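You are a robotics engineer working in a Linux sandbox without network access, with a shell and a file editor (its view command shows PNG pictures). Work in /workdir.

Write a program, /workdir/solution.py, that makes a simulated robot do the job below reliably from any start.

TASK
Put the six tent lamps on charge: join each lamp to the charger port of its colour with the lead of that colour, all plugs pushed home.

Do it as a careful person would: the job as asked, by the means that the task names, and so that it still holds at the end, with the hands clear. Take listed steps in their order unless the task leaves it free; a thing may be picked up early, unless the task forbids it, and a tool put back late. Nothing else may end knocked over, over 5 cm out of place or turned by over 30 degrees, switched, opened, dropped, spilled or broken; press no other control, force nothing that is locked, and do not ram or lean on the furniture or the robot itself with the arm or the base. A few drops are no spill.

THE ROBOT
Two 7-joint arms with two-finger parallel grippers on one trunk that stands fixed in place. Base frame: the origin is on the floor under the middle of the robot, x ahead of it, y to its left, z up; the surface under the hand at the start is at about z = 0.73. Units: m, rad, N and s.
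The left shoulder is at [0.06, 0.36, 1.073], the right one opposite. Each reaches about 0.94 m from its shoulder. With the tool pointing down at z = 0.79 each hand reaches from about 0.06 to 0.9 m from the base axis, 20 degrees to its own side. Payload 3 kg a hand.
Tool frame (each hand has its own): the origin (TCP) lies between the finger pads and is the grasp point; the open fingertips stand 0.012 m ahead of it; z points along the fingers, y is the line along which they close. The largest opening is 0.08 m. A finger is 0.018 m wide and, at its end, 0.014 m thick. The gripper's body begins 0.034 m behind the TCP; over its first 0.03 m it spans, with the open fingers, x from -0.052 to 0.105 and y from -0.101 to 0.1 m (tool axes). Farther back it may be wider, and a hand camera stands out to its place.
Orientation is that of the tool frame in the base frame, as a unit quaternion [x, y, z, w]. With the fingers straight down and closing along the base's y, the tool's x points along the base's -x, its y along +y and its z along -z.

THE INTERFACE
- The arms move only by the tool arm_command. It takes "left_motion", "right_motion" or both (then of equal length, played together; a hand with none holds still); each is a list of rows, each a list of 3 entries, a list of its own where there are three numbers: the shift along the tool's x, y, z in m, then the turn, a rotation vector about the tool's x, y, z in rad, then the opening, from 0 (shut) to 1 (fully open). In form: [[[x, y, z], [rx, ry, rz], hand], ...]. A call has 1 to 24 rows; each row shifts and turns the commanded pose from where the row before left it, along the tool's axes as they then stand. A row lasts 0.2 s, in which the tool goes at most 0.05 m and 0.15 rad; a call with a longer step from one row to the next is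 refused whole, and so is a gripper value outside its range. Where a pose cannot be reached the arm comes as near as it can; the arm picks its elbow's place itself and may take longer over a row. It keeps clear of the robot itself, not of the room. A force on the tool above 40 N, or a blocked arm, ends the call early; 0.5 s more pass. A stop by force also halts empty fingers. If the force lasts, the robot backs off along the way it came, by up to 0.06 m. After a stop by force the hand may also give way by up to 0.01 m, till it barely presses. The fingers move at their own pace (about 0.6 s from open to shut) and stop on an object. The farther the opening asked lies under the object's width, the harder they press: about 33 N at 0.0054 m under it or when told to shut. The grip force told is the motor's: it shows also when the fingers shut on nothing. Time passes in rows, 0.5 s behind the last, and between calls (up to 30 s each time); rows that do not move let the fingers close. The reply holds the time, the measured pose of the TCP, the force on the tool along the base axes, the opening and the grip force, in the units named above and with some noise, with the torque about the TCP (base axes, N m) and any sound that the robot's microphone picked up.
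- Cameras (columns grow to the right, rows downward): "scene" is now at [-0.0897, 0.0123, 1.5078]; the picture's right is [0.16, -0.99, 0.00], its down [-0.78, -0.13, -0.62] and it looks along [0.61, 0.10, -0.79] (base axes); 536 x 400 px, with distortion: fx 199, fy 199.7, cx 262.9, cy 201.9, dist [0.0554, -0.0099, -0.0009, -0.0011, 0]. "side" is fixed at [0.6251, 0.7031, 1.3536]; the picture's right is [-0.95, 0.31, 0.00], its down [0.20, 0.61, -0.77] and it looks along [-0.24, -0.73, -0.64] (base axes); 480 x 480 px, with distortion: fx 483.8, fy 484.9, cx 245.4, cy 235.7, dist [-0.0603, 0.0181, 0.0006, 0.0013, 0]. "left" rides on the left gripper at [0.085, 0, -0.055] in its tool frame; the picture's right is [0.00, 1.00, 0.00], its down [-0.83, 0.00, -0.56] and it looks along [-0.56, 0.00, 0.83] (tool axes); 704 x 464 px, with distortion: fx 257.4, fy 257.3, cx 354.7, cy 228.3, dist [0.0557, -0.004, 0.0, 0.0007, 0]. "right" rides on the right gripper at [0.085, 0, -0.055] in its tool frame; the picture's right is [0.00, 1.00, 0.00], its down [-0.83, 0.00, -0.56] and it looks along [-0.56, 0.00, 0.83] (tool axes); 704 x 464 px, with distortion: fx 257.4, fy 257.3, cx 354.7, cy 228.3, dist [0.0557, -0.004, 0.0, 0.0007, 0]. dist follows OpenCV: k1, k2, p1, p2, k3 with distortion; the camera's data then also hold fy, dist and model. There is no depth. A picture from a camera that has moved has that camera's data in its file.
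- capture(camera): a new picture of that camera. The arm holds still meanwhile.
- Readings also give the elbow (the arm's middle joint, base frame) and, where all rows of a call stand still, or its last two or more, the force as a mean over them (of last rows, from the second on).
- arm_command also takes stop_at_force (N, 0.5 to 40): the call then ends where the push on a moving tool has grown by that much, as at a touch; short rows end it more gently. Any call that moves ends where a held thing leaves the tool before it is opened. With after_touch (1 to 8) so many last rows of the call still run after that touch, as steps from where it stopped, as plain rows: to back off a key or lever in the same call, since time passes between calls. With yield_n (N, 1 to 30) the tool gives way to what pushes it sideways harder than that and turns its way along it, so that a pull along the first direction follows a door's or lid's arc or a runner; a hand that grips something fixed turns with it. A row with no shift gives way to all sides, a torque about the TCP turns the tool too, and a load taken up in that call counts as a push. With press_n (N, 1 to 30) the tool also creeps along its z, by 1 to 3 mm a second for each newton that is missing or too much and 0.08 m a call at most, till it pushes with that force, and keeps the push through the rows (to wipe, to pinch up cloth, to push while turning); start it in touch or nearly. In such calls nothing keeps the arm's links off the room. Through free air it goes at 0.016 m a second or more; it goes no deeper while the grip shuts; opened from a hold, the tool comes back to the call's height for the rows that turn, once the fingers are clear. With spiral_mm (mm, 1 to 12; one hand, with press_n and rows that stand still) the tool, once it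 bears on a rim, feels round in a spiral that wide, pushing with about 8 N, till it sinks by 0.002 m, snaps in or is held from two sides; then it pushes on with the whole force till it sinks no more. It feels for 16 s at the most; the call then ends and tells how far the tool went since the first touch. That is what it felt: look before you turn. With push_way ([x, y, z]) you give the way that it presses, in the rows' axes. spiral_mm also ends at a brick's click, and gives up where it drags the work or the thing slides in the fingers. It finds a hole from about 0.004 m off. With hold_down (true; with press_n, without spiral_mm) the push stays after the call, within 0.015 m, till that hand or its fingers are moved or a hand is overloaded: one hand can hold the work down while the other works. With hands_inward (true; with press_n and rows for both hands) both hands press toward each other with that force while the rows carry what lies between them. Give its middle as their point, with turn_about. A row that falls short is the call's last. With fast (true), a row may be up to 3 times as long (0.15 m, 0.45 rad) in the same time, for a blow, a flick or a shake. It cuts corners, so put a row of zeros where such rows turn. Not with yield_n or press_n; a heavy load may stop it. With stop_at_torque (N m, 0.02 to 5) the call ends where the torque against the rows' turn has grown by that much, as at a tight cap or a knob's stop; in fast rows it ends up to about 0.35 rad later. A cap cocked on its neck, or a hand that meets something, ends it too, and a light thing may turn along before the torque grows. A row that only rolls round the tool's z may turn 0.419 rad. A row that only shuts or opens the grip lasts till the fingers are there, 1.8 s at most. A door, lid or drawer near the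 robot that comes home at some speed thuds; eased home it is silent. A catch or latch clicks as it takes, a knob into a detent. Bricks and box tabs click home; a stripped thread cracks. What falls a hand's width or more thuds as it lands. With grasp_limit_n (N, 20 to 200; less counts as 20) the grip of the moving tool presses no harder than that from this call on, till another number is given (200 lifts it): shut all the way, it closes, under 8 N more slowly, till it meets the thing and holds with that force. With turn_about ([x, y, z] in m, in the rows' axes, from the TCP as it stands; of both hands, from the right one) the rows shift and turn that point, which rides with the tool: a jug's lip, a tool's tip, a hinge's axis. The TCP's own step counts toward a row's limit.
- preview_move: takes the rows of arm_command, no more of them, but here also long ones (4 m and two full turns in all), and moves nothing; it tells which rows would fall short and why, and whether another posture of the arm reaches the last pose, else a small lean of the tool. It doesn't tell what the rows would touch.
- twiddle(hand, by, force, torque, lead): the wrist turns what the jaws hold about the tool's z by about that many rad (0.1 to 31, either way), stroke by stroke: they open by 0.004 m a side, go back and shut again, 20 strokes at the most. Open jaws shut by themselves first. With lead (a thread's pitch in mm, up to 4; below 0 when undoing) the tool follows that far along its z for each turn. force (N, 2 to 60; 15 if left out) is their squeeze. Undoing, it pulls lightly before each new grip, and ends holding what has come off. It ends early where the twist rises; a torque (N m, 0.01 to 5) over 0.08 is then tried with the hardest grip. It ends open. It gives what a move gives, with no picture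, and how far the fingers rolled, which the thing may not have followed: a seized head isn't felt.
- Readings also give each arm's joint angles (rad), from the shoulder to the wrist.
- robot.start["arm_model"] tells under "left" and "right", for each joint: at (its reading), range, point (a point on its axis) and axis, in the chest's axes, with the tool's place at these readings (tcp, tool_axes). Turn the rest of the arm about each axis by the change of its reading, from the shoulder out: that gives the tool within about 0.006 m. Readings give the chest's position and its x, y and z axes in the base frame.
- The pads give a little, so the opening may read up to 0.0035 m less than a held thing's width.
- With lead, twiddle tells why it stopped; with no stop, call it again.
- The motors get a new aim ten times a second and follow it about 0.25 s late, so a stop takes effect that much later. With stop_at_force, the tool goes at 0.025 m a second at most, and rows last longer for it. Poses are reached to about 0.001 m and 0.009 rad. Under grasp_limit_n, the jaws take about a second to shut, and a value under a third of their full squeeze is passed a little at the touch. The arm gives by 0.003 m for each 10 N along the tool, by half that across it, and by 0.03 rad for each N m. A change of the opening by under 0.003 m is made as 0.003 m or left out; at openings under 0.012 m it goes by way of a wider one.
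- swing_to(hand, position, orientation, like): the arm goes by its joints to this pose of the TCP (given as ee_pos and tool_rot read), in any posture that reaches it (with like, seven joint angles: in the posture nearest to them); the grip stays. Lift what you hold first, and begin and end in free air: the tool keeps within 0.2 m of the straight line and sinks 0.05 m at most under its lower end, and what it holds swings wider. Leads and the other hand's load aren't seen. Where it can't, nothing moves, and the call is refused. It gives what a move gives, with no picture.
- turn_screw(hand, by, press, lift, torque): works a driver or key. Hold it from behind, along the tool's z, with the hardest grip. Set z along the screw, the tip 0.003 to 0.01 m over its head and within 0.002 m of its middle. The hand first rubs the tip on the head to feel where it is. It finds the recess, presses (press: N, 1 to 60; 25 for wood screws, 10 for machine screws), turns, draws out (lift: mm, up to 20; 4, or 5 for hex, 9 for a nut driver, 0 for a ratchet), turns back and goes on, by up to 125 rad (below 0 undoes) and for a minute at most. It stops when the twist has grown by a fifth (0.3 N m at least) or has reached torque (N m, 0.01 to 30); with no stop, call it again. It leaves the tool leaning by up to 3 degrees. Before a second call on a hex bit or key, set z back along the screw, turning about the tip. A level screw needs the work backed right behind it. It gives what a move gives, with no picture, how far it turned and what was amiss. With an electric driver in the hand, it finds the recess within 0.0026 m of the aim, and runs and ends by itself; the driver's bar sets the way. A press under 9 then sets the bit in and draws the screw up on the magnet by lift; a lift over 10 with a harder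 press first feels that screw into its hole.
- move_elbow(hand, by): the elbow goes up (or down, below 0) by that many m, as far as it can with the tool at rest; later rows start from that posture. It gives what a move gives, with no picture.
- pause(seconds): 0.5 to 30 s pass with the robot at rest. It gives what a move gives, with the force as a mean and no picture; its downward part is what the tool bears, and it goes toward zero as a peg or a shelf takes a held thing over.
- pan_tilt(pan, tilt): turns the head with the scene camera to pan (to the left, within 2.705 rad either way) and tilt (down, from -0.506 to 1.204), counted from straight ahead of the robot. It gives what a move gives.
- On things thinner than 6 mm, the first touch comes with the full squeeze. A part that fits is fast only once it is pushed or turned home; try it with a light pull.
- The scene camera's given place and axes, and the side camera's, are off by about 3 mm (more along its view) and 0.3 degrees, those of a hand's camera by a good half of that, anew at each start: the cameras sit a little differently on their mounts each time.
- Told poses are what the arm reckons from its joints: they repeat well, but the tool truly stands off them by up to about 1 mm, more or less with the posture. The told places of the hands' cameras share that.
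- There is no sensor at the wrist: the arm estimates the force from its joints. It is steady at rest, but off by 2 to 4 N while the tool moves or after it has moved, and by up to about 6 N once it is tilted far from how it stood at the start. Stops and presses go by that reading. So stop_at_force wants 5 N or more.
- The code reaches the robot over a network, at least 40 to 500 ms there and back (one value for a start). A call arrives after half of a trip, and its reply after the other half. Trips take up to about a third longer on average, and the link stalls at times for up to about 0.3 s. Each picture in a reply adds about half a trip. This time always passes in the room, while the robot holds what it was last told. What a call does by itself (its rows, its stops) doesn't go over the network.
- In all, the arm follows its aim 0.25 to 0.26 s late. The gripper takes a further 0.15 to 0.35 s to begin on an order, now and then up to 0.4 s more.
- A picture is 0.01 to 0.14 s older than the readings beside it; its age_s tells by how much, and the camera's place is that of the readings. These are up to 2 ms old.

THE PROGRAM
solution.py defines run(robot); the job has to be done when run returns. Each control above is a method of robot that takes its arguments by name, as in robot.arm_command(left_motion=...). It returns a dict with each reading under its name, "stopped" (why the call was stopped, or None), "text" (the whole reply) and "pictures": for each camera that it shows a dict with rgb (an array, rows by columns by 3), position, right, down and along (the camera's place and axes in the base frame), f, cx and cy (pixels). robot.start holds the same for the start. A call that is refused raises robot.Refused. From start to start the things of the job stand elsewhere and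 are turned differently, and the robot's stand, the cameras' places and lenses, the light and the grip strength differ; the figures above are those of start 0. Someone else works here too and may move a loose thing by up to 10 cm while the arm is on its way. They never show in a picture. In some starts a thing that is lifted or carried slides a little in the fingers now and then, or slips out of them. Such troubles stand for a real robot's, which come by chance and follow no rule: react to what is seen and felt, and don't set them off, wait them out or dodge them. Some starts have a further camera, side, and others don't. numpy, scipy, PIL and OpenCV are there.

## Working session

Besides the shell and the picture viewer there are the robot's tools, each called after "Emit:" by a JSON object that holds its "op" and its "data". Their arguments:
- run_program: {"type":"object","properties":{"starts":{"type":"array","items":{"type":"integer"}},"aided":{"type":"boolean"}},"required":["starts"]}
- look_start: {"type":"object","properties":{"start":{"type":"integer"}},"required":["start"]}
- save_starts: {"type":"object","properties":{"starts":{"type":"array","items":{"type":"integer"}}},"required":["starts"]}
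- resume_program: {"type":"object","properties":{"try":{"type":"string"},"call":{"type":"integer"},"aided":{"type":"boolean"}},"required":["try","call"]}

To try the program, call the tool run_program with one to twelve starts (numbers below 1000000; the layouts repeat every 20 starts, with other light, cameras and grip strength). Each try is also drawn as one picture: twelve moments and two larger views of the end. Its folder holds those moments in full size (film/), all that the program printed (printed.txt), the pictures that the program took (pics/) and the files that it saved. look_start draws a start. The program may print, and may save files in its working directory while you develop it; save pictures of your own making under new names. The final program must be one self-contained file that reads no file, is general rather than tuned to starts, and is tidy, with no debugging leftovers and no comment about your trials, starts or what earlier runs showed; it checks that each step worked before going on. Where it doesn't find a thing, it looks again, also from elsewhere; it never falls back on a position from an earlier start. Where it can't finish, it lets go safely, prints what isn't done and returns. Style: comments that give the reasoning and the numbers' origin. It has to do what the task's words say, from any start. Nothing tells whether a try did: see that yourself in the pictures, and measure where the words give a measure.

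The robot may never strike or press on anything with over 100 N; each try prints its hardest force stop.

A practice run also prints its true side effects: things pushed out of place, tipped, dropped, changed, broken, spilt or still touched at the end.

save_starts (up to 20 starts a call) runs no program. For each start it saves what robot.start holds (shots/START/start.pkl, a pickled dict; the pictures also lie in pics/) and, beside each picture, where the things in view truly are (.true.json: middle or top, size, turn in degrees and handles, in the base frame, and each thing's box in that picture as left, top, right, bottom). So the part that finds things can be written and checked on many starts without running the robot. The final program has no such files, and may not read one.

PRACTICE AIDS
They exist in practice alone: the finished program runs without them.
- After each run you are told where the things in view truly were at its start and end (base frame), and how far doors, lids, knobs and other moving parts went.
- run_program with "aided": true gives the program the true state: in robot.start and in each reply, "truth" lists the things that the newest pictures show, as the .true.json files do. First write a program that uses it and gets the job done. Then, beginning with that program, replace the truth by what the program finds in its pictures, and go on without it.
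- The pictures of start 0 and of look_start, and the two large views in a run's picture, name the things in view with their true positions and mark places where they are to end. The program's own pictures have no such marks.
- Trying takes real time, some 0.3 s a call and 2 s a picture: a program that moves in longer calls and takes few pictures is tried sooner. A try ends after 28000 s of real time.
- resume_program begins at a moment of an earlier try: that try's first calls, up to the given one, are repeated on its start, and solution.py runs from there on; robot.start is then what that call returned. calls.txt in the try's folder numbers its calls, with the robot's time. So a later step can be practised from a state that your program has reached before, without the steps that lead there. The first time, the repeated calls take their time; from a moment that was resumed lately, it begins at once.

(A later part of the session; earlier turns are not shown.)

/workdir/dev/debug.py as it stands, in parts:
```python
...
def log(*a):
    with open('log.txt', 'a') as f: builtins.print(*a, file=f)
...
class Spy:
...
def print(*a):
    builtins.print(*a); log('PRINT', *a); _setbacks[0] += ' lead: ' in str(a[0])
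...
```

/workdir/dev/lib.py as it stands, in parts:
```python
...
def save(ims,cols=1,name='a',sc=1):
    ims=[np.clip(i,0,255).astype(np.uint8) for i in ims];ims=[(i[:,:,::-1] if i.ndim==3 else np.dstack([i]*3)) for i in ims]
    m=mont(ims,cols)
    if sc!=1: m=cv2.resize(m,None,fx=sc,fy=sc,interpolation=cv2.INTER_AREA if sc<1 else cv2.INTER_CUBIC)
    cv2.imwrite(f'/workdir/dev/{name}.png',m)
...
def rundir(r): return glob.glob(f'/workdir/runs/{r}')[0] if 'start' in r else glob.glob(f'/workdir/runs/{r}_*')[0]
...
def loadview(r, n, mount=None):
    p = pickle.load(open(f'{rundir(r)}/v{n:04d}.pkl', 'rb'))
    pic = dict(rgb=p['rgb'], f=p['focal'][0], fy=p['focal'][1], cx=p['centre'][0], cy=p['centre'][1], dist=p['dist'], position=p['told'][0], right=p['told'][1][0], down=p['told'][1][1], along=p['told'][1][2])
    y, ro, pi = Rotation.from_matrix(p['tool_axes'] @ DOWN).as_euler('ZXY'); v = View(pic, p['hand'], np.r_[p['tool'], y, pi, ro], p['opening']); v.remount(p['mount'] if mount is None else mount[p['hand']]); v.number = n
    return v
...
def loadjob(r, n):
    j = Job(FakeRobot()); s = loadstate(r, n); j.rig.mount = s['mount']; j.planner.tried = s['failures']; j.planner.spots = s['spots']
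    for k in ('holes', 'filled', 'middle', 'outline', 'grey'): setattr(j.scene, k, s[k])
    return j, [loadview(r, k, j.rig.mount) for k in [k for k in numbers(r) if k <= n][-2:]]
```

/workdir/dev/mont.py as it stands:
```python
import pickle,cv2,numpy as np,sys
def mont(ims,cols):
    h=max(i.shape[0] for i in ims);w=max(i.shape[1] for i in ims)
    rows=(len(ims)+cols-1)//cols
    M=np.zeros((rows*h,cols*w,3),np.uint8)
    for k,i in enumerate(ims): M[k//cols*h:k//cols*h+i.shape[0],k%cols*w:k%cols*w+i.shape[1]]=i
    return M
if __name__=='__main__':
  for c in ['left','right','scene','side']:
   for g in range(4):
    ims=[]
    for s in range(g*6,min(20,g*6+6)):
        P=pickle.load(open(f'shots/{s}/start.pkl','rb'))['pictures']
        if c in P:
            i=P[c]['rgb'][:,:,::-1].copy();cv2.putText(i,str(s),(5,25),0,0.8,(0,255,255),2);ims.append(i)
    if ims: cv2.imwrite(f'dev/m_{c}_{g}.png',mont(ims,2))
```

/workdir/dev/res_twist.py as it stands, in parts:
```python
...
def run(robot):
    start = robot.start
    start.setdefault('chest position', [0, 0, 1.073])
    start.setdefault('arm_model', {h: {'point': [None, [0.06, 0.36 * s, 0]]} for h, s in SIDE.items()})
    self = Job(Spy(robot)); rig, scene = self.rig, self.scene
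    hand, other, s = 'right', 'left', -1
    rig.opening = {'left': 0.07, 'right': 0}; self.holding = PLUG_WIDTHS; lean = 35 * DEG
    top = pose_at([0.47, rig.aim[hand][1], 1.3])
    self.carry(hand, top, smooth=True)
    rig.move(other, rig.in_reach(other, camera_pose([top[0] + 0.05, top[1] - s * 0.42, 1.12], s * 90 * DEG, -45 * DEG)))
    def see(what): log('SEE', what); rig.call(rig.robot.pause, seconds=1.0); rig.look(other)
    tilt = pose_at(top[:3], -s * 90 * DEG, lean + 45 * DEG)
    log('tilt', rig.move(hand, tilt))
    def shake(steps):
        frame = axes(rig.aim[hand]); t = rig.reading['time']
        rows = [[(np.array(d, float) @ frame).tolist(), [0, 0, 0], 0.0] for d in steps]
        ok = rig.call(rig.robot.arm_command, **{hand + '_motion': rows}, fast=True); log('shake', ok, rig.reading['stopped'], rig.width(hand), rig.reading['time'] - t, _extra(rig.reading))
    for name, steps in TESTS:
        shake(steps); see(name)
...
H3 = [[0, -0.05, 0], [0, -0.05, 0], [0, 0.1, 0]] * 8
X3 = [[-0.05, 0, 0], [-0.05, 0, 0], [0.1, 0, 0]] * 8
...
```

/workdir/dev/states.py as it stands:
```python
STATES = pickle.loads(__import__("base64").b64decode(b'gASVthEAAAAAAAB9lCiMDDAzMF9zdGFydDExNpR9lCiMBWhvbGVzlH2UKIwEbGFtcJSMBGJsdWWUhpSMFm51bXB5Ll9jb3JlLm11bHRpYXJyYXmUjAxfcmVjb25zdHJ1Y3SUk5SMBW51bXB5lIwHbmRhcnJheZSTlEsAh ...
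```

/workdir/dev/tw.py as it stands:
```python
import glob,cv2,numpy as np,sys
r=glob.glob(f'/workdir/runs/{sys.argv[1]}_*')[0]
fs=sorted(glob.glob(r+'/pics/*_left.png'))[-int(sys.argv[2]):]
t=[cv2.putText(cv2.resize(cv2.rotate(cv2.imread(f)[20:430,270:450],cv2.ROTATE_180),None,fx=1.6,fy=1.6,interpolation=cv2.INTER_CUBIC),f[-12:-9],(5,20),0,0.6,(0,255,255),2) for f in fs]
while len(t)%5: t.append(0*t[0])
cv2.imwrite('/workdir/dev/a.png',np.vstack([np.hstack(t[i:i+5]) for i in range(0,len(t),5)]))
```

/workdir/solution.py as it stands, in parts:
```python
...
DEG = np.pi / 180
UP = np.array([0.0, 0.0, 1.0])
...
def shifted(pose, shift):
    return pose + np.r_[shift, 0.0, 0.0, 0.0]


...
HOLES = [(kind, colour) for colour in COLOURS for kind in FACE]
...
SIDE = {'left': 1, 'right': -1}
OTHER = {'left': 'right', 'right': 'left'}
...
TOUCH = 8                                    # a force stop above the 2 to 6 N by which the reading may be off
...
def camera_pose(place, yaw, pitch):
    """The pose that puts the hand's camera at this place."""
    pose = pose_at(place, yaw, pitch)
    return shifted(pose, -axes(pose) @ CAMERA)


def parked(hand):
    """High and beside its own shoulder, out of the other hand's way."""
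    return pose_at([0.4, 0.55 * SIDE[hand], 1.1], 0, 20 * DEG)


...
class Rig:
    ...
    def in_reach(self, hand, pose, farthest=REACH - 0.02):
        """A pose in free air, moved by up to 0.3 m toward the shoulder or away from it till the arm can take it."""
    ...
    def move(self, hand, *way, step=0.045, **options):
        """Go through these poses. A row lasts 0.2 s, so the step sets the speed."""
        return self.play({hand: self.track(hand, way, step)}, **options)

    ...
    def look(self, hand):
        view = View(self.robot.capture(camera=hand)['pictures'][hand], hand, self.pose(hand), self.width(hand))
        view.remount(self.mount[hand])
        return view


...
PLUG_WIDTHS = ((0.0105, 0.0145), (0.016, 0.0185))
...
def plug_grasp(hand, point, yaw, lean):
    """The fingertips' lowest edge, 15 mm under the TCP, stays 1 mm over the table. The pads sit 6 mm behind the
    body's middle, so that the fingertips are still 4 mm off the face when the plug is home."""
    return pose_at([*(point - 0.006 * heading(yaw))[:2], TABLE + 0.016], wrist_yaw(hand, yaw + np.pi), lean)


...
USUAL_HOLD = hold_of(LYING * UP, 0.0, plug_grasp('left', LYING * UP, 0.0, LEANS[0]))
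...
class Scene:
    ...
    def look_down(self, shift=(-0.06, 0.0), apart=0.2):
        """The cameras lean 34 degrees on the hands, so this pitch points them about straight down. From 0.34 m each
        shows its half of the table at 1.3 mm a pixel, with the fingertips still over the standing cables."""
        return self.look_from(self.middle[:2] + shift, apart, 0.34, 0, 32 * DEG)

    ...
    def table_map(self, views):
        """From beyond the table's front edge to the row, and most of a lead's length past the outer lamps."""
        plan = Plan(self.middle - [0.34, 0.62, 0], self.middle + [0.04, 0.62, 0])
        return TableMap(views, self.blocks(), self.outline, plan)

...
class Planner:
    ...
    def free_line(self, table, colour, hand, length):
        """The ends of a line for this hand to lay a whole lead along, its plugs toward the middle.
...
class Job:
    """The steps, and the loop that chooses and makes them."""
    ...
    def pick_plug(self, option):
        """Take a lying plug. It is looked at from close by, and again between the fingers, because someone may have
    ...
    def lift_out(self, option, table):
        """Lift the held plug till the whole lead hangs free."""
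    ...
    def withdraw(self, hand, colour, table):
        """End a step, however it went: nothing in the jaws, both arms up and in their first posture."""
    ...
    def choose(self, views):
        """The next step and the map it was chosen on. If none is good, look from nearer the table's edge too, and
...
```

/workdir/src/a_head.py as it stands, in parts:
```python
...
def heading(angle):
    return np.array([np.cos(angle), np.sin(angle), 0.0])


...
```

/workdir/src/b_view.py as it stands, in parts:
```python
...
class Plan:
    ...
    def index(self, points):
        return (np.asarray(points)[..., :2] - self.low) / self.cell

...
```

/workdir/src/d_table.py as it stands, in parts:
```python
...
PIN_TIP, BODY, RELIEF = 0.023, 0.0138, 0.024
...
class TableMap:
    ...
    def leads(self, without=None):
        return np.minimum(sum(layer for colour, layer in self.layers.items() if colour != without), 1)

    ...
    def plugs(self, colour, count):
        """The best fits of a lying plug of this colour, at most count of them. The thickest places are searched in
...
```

View /workdir/dev/a.png

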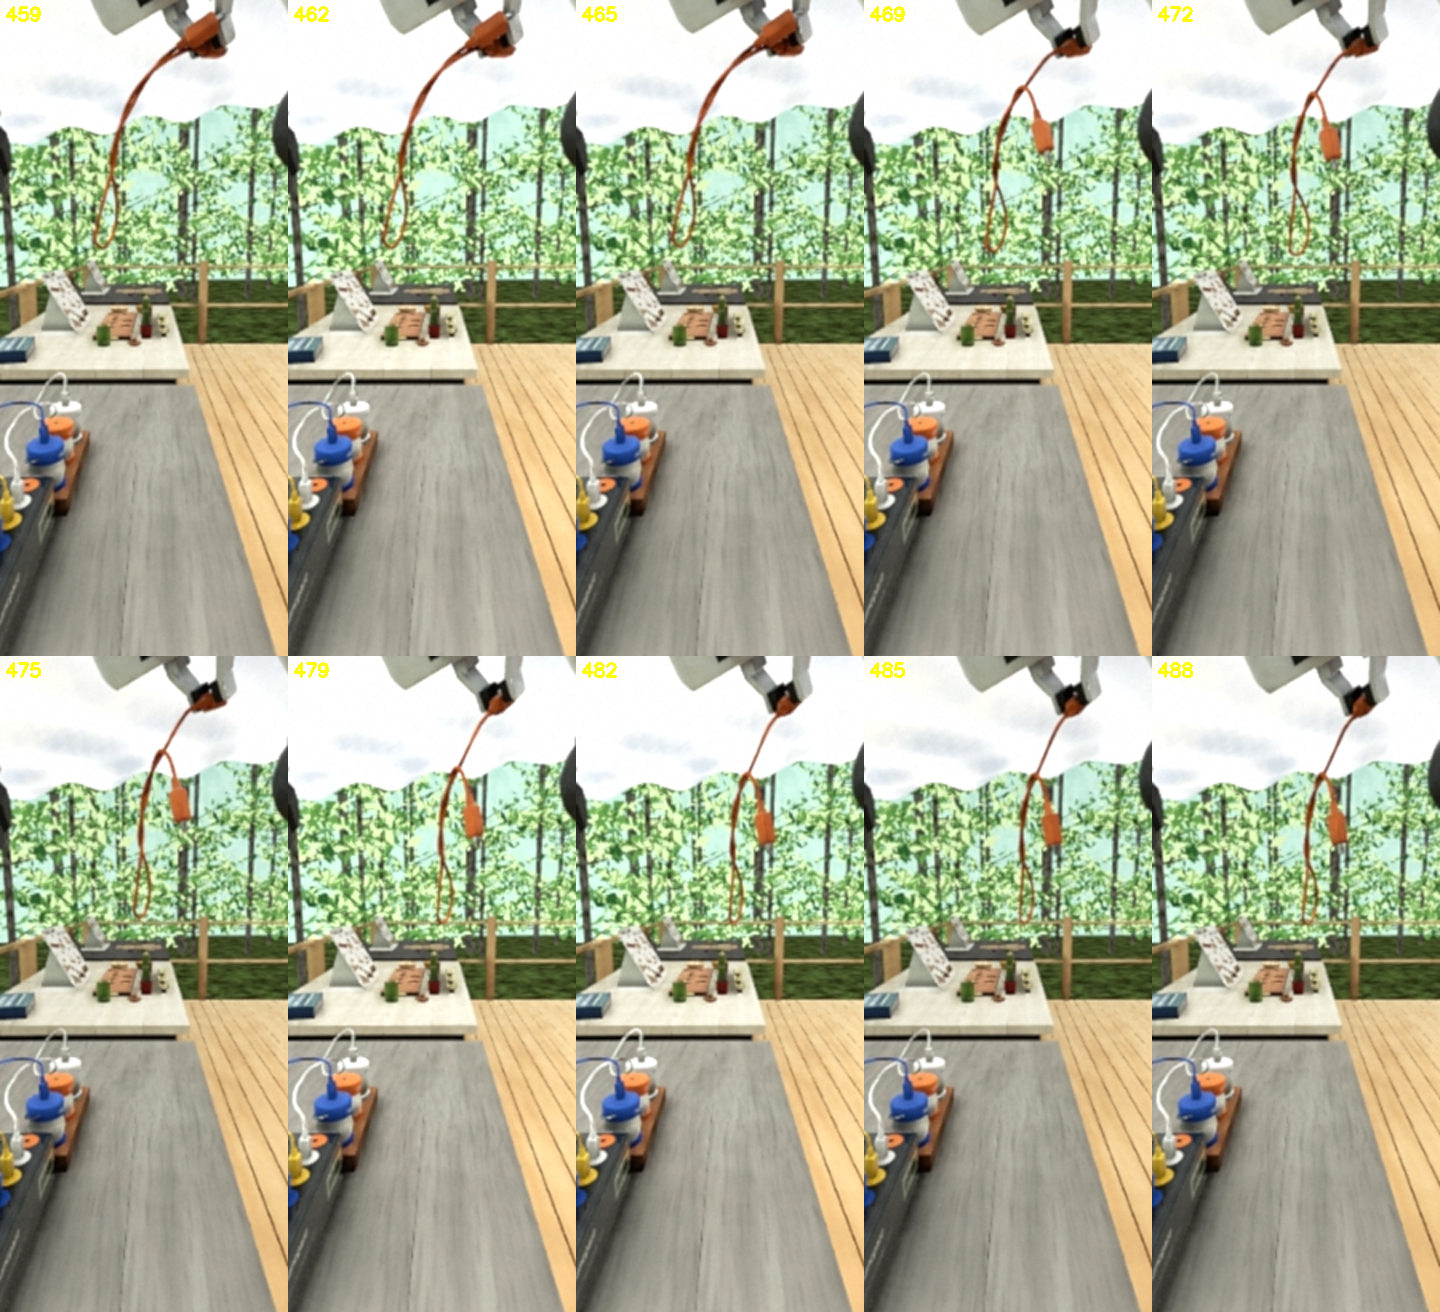

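```bash
cd /workdir; sed -i 's/top = pose_at(\[0.47, rig.aim\[hand\]\[1\], 1.3\])/top = pose_at([0.47, -0.2, 1.2])/; s/tilt = pose_at(top\[:3\], -s \* 90 \* DEG, lean + 45 \* DEG)/tilt = pose_at(top[:3], -s * 90 * DEG, lean + 25 * DEG)/' dev/res_twist.py; cat >> dev/res_twist.py <<'EOF'
V = [[0, 0, -0.145], [0, 0, 0.145]] * 12
V2 = [[0, 0, -0.07], [0, 0, 0.07]] * 12
V3 = [[0, 0, -0.145], [0, 0, 0.145], [0, 0, 0]] * 8
H = [[0, -0.07, 0], [0, 0.07, 0]] * 12
TESTS = [('V2', V2), ('V3', V3), ('V', V), ('V', V)] + [('H', H)] * 2 + [('H3', H3)] * 2 + [('X3', X3)] * 2
EOF
cat src/[a-y]_*.py dev/debug.py dev/res_twist.py > solution.py; python3 -m py_compile solution.py
```

```text
(no output)
```

Emit:
{"op": "resume_program", "data": {"try": "036_start216", "call": 403}}

```text
start 216: the program ran to its end; ended at 891 s after 33 calls; force stops 0; side effects: lamp lead orange b is still touched; picture: runs/040_start216/film.png
truly, at the start (base frame, m): red lead middle [0.605, -0.196, 0.733]; red plug middle [0.591, -0.065, 0.736], turned 119.0 degrees; red plug middle [0.625, -0.062, 0.736], turned 78.0 degrees; yellow lead middle [0.473, 0.09, 0.733]; yellow plug middle [0.429, -0.037, 0.736], turned 79.0 degrees; yellow plug middle [0.462, -0.044, 0.736], turned 126.0 degrees; green lead middle [0.485, -0.24, 0.733]; green plug middle [0.432, -0.116, 0.736], turned 96.0 degrees; green plug middle [0.465, -0.107, 0.736], turned 125.0 degrees; blue lead middle [0.592, 0.165, 0.733]; blue plug middle [0.586, 0.03, 0.736], turned 109.0 degrees; blue plug middle [0.62, 0.033, 0.736], turned 75.0 degrees; orange lead middle [0.539, -0.318, 0.734]; orange plug middle [0.514, -0.205, 0.736], turned -61.0 degrees; orange plug middle [0.543, -0.188, 0.736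], turned 65.0 degrees; white lead middle [0.538, 0.135, 0.733]
truly, at the end (base frame, m): red lead middle [0.717, 0.154, 0.843]; red plug middle [0.688, -0.005, 0.814], turned 0.0 degrees; red plug middle [0.681, 0.262, 0.838], turned 180.0 degrees; yellow lead middle [0.744, 0.049, 0.831]; yellow plug middle [0.688, -0.077, 0.814], turned -179.0 degrees; yellow plug middle [0.68, 0.19, 0.838], turned 0.0 degrees; green lead middle [0.744, 0.09, 0.815]; green plug middle [0.689, 0.031, 0.814], turned 1.0 degrees; green plug middle [0.681, 0.117, 0.838], turned 179.0 degrees; blue lead middle [0.74, -0.151, 0.853]; blue plug middle [0.688, -0.041, 0.814], turned 180.0 degrees; blue plug middle [0.681, -0.219, 0.838], turned 0.0 degrees; orange lead middle [0.487, -0.177, 1.05]; orange plug middle [0.465, -0.15, 0.997], turned -75.0 degrees; orange plug middle [0.47, -0.21, 1.192], turned -89.0 degrees; white lead middle [0.706, -0.276, 0.851]
```

```bash
cd /workdir; grep -E "^(shake|tilt)" runs/040*/log.txt | cut -c1-200; sed -i 's/\[20:430,270:450\]/[130:440,250:470]/; s/fx=1.6,fy=1.6/fx=1.3,fy=1.3/' dev/tw.py; python3 dev/tw.py 040 10
```

```text
tilt True
shake True None 0.0123 6.2000000000000455 []
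shake True None 0.0123 5.900000000000091 []
shake True None 0.0121 6.600000000000023 ['heard: thud, thud, thud']
shake True None 0.0121 5.7999999999999545 ['heard: thud, thud, thud, thud']
shake True None 0.0121 5.7999999999999545 []
shake True None 0.0121 6.699999999999932 []
shake True None 0.0121 5.899999999999977 []
shake True None 0.0121 5.899999999999977 []
shake True None 0.0121 5.900000000000091 []
shake True None 0.0121 5.899999999999977 []
```

View /workdir/dev/a.png

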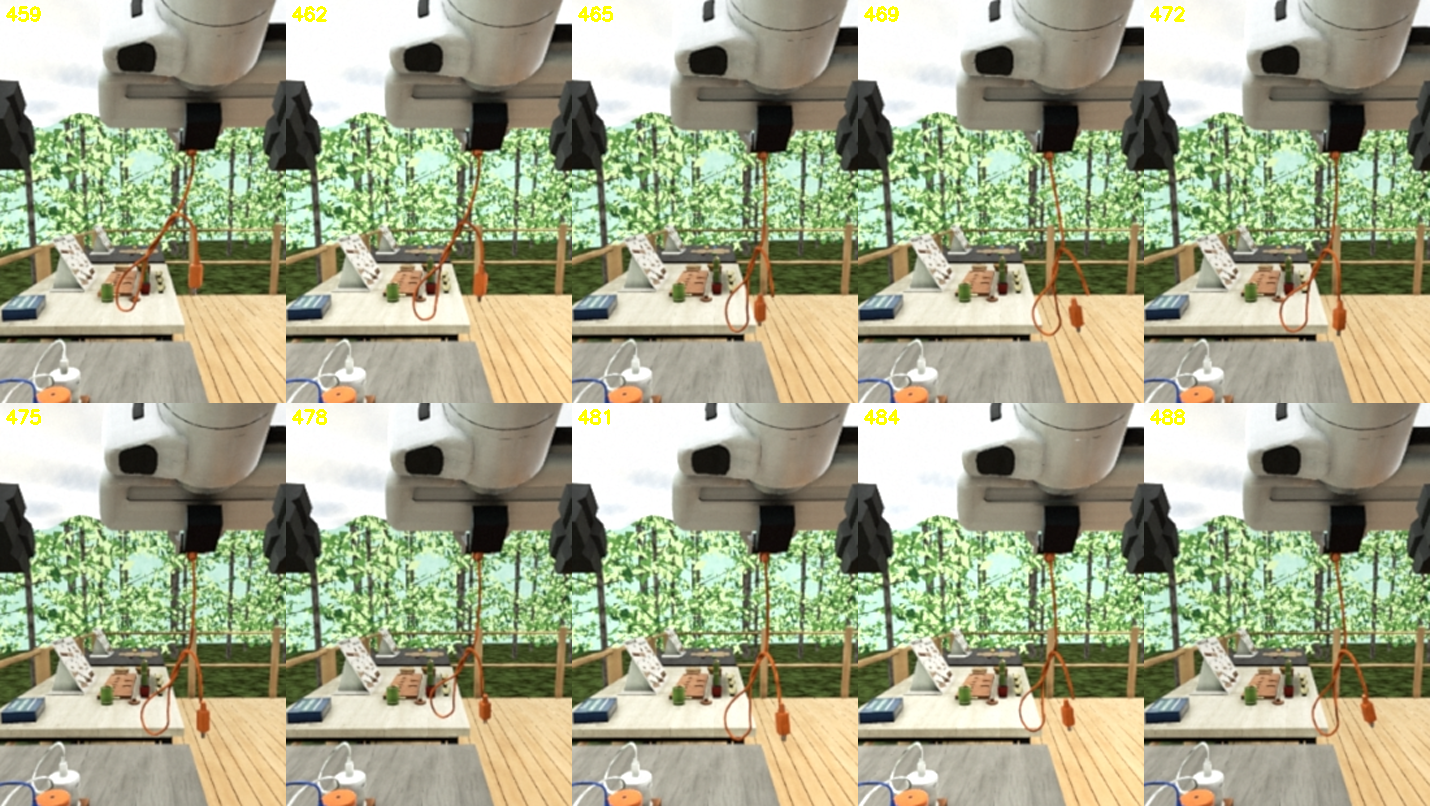

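```bash
cd /workdir/dev; python3 mkstate.py 036_start216 | cut -c1-80; cd ..; cat > dev/res_twist.py <<'EOF'

# ==== resume: put the twisted lead down and take it by the other plug
def run(robot):
    start = robot.start
    start.setdefault('chest position', [0, 0, 1.073])
    start.setdefault('arm_model', {h: {'point': [None, [0.06, 0.36 * s, 0]]} for h, s in SIDE.items()})
    self = Job(Spy(robot)); rig, scene = self.rig, self.scene
    st = STATES['036_start216']
    for k in ('holes', 'middle', 'outline', 'grey'): setattr(scene, k, st[k])
    rig.mount, rig.posture = st['mount'], st['posture']
    scene.filled = {k for k in HOLES if k[1] != 'orange'}
    hand = 'right'
    rig.opening = {'left': 0.02, 'right': 0}; self.holding = PLUG_WIDTHS; self.hold = Record(tip=USUAL_HOLD.tip, lean=35 * DEG)
    table = scene.table_map([rig.look('left'), rig.look('right')])
    for i in range(3):
        first, last = self.planner.free_line(table, 'orange', hand, 0.2)
        yaw = -SIDE[hand] * np.pi / 2
        pose = shifted(plug_grasp(hand, first, yaw, self.hold.lean), 0.003 * UP)
        rig.move(hand, shifted(pose, last - first + 0.25 * UP))
        rig.move(hand, shifted(pose, 0.015 * UP), step=0.02)
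        rig.move(hand, pose, step=0.004, stop_at_force=TOUCH)
        self.holding = None
        self.planner.tried = [Record(hand=h, key=('port', 'orange'), at=first) for h in SIDE]
        self.withdraw(hand, 'orange', table)
        for _ in range(4):
            option, table = self.choose(scene.look_down())
            hand = option.hand
            try:
                if option.step == 'connect':
                    self.pick_plug(option); self.lift_out(option, table); break
                getattr(self, option.step)(option, table)
            except Setback as e:
                log('SETBACK', e); self.planner.tried.append(option)
            self.withdraw(hand, 'orange', table)
        other, s, top = OTHER[hand], SIDE[hand], rig.aim[hand]
        rig.move(other, rig.in_reach(other, camera_pose([top[0] + 0.05, top[1] - s * 0.42, 1.12], s * 90 * DEG, -45 * DEG)))
        log('SEE'); rig.look(other)
        rig.move(other, parked(other))
EOF
cat src/[a-y]_*.py dev/debug.py dev/states.py dev/res_twist.py > solution.py; python3 -m py_compile solution.py
```

```text
036_start216 12 [ 0.6864 -0.0592  0.799 ] {'blue': [0.678, -0.219], 'green': [0.
```

Emit:
{"op": "resume_program", "data": {"try": "036_start216", "call": 403}}

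```text
start 216: the program ran to its end; ended at 969 s after 71 calls; force stops 0; side effects: lamp lead orange b is still touched; picture: runs/041_start216/film.png
truly, at the start (base frame, m): red lead middle [0.605, -0.196, 0.733]; red plug middle [0.591, -0.065, 0.736], turned 119.0 degrees; red plug middle [0.625, -0.062, 0.736], turned 78.0 degrees; yellow lead middle [0.473, 0.09, 0.733]; yellow plug middle [0.429, -0.037, 0.736], turned 79.0 degrees; yellow plug middle [0.462, -0.044, 0.736], turned 126.0 degrees; green lead middle [0.485, -0.24, 0.733]; green plug middle [0.432, -0.116, 0.736], turned 96.0 degrees; green plug middle [0.465, -0.107, 0.736], turned 125.0 degrees; blue lead middle [0.592, 0.165, 0.733]; blue plug middle [0.586, 0.03, 0.736], turned 109.0 degrees; blue plug middle [0.62, 0.033, 0.736], turned 75.0 degrees; orange lead middle [0.539, -0.318, 0.734]; orange plug middle [0.514, -0.205, 0.736], turned -61.0 degrees; orange plug middle [0.543, -0.188, 0.736], turned 65.0 degrees; white lead middle [0.538, 0.135, 0.733]
truly, at the end (base frame, m): red lead middle [0.717, 0.154, 0.843]; red plug middle [0.688, -0.005, 0.814], turned 0.0 degrees; red plug middle [0.681, 0.262, 0.838], turned 180.0 degrees; yellow lead middle [0.744, 0.049, 0.831]; yellow plug middle [0.688, -0.077, 0.814], turned -179.0 degrees; yellow plug middle [0.68, 0.19, 0.838], turned 0.0 degrees; green lead middle [0.744, 0.09, 0.815]; green plug middle [0.689, 0.031, 0.814], turned 1.0 degrees; green plug middle [0.681, 0.117, 0.838], turned 179.0 degrees; blue lead middle [0.74, -0.151, 0.853]; blue plug middle [0.688, -0.041, 0.814], turned 180.0 degrees; blue plug middle [0.681, -0.219, 0.838], turned 0.0 degrees; orange lead middle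 [0.524, -0.023, 1.118]; orange plug middle [0.521, -0.054, 1.001], turned -167.0 degrees; orange plug middle [0.478, -0.028, 1.204], turned 0.0 degrees; white lead middle [0.706, -0.276, 0.851]
```

```bash
cd /workdir; grep -E "^(STEP|SEE|SETB|   look)" runs/041*/log.txt | cut -c1-100 | tr '\n' ';'; cat > dev/tw2.py <<'EOF'
"""tw2.py RUN: the views before each step (right hand) and the views marked SEE"""
from lib import *
r=sys.argv[1]; L=[l.split() for l in open(rundir(r)+'/log.txt') if l.startswith(('STEP','SEE','   look'))]; t=[]
for i,l in enumerate(L):
    if l[0]=='STEP' and L[i-1][0]=='look':
        n=int(L[i-1][2]); im=loadview(r,n).rgb[20:330,190:600]; tag=f'{n} {l[1]}'
    elif l[0]=='SEE':
        n=int(L[i+1][2]); im=loadview(r,n).rgb[::-1,::-1][10:320,150:560]; tag=f'{n} see'
    else: continue
    t.append(cv2.putText(np.ascontiguousarray(im),tag,(5,20),0,0.7,(255,255,0),2))
save(t,4)
EOF
cd dev; python3 tw2.py 041
```

```text
   look left 1;   look right 2;   look left 11;   look right 12;STEP connect right ('port', 'orange') cost 1.03 at [ 0.505 -0.098] buried 0 1.00 lean 45 SLIDE call ;   look right 14;   look right 18;   look right 20;SEE;   look left 26;   look left 36;   look right 37;STEP connect right ('port', 'orange') cost 0.17 at [ 0.528 -0.328] buried 0 1.00 lean 45 call 37;   look right 39;   look right 42;SEE;   look left 48;   look left 58;   look right 59;STEP connect right ('port', 'orange') cost 0.34 at [ 0.542 -0.246] buried 0 1.00 lean 45 call 59;   look right 61;   look right 64;SEE;   look left 70;
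```

View /workdir/dev/a.png

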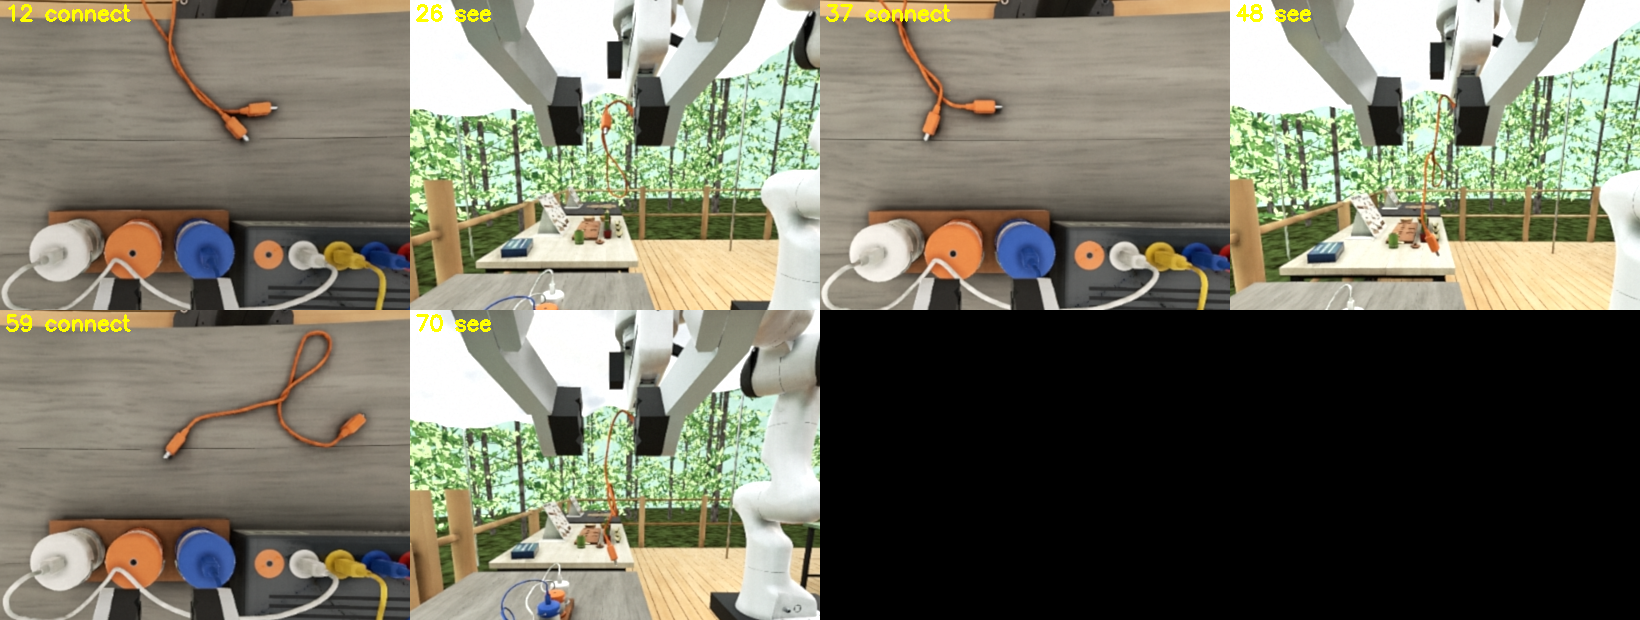

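```bash
cd /workdir/dev; cat > t42.py <<'EOF'
"""every rake in the logs: the map before (own lead blue, others grey), own lead after (red), predicted triangle"""
from lib import *
import re
tiles=[]
for r in sorted(glob.glob('/workdir/runs/036_*'))[:12]:
    L=[l for l in open(r+'/log.txt') if l.startswith('STEP')]
    for a,b in zip(L,L[1:]):
        if not a.startswith('STEP rake') or 'call' not in b: continue
        name=r.split('/')[-1]; n0,n1=int(a.split()[-1]),int(b.split()[-1]); colour=re.search(r"'(\w+)'\)",a)[1]
        j,v0=loadjob(name,n0); t0=j.scene.table_map(v0); j1,v1=loadjob(name,n1); t1=j1.scene.table_map(v1)
        at=np.array([float(x) for x in re.search(r'at \[(.*?)\]',a)[1].split()]); way,far=float(a.split()[-4])*DEG,float(a.split()[-3])
        im=np.full(t0.plan.shape+(3,),255,np.uint8)
        im[t0.leads(without=colour)>0.4]=(170,170,170); im[t1.leads(without=colour)>0.4]=(0,160,0)
        im[t0.layers[colour]>0.4]=(0,0,255); im[t1.layers[colour]>0.4]=(255,0,0)
        plug=min(t0.plugs(colour,2),key=lambda p:np.linalg.norm(p.point[:2]-at)); f=heading(plug.yaw)
        pin,bend=plug.point+PIN_TIP*f,plug.point-0.2*f
        poly=np.array([t0.plan.index(p)[::-1] for p in (pin,pin+(far+0.015)*heading(way),bend)]).astype(np.int32)
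        cv2.polylines(im,[poly],True,(0,0,0),1)
        c=t0.plan.index(plug.point-0.09*f).astype(int); y0=int(np.clip(c[1]-170,0,im.shape[1]-340))
        tiles.append(cv2.putText(np.ascontiguousarray(im[70:330,y0:y0+340]),f'{name[9:]} {colour} {far}',(3,14),0,0.5,(0,0,0),1))
save(tiles[:25],5)
print(len(tiles))
EOF
python3 t42.py
```

```text
23
```

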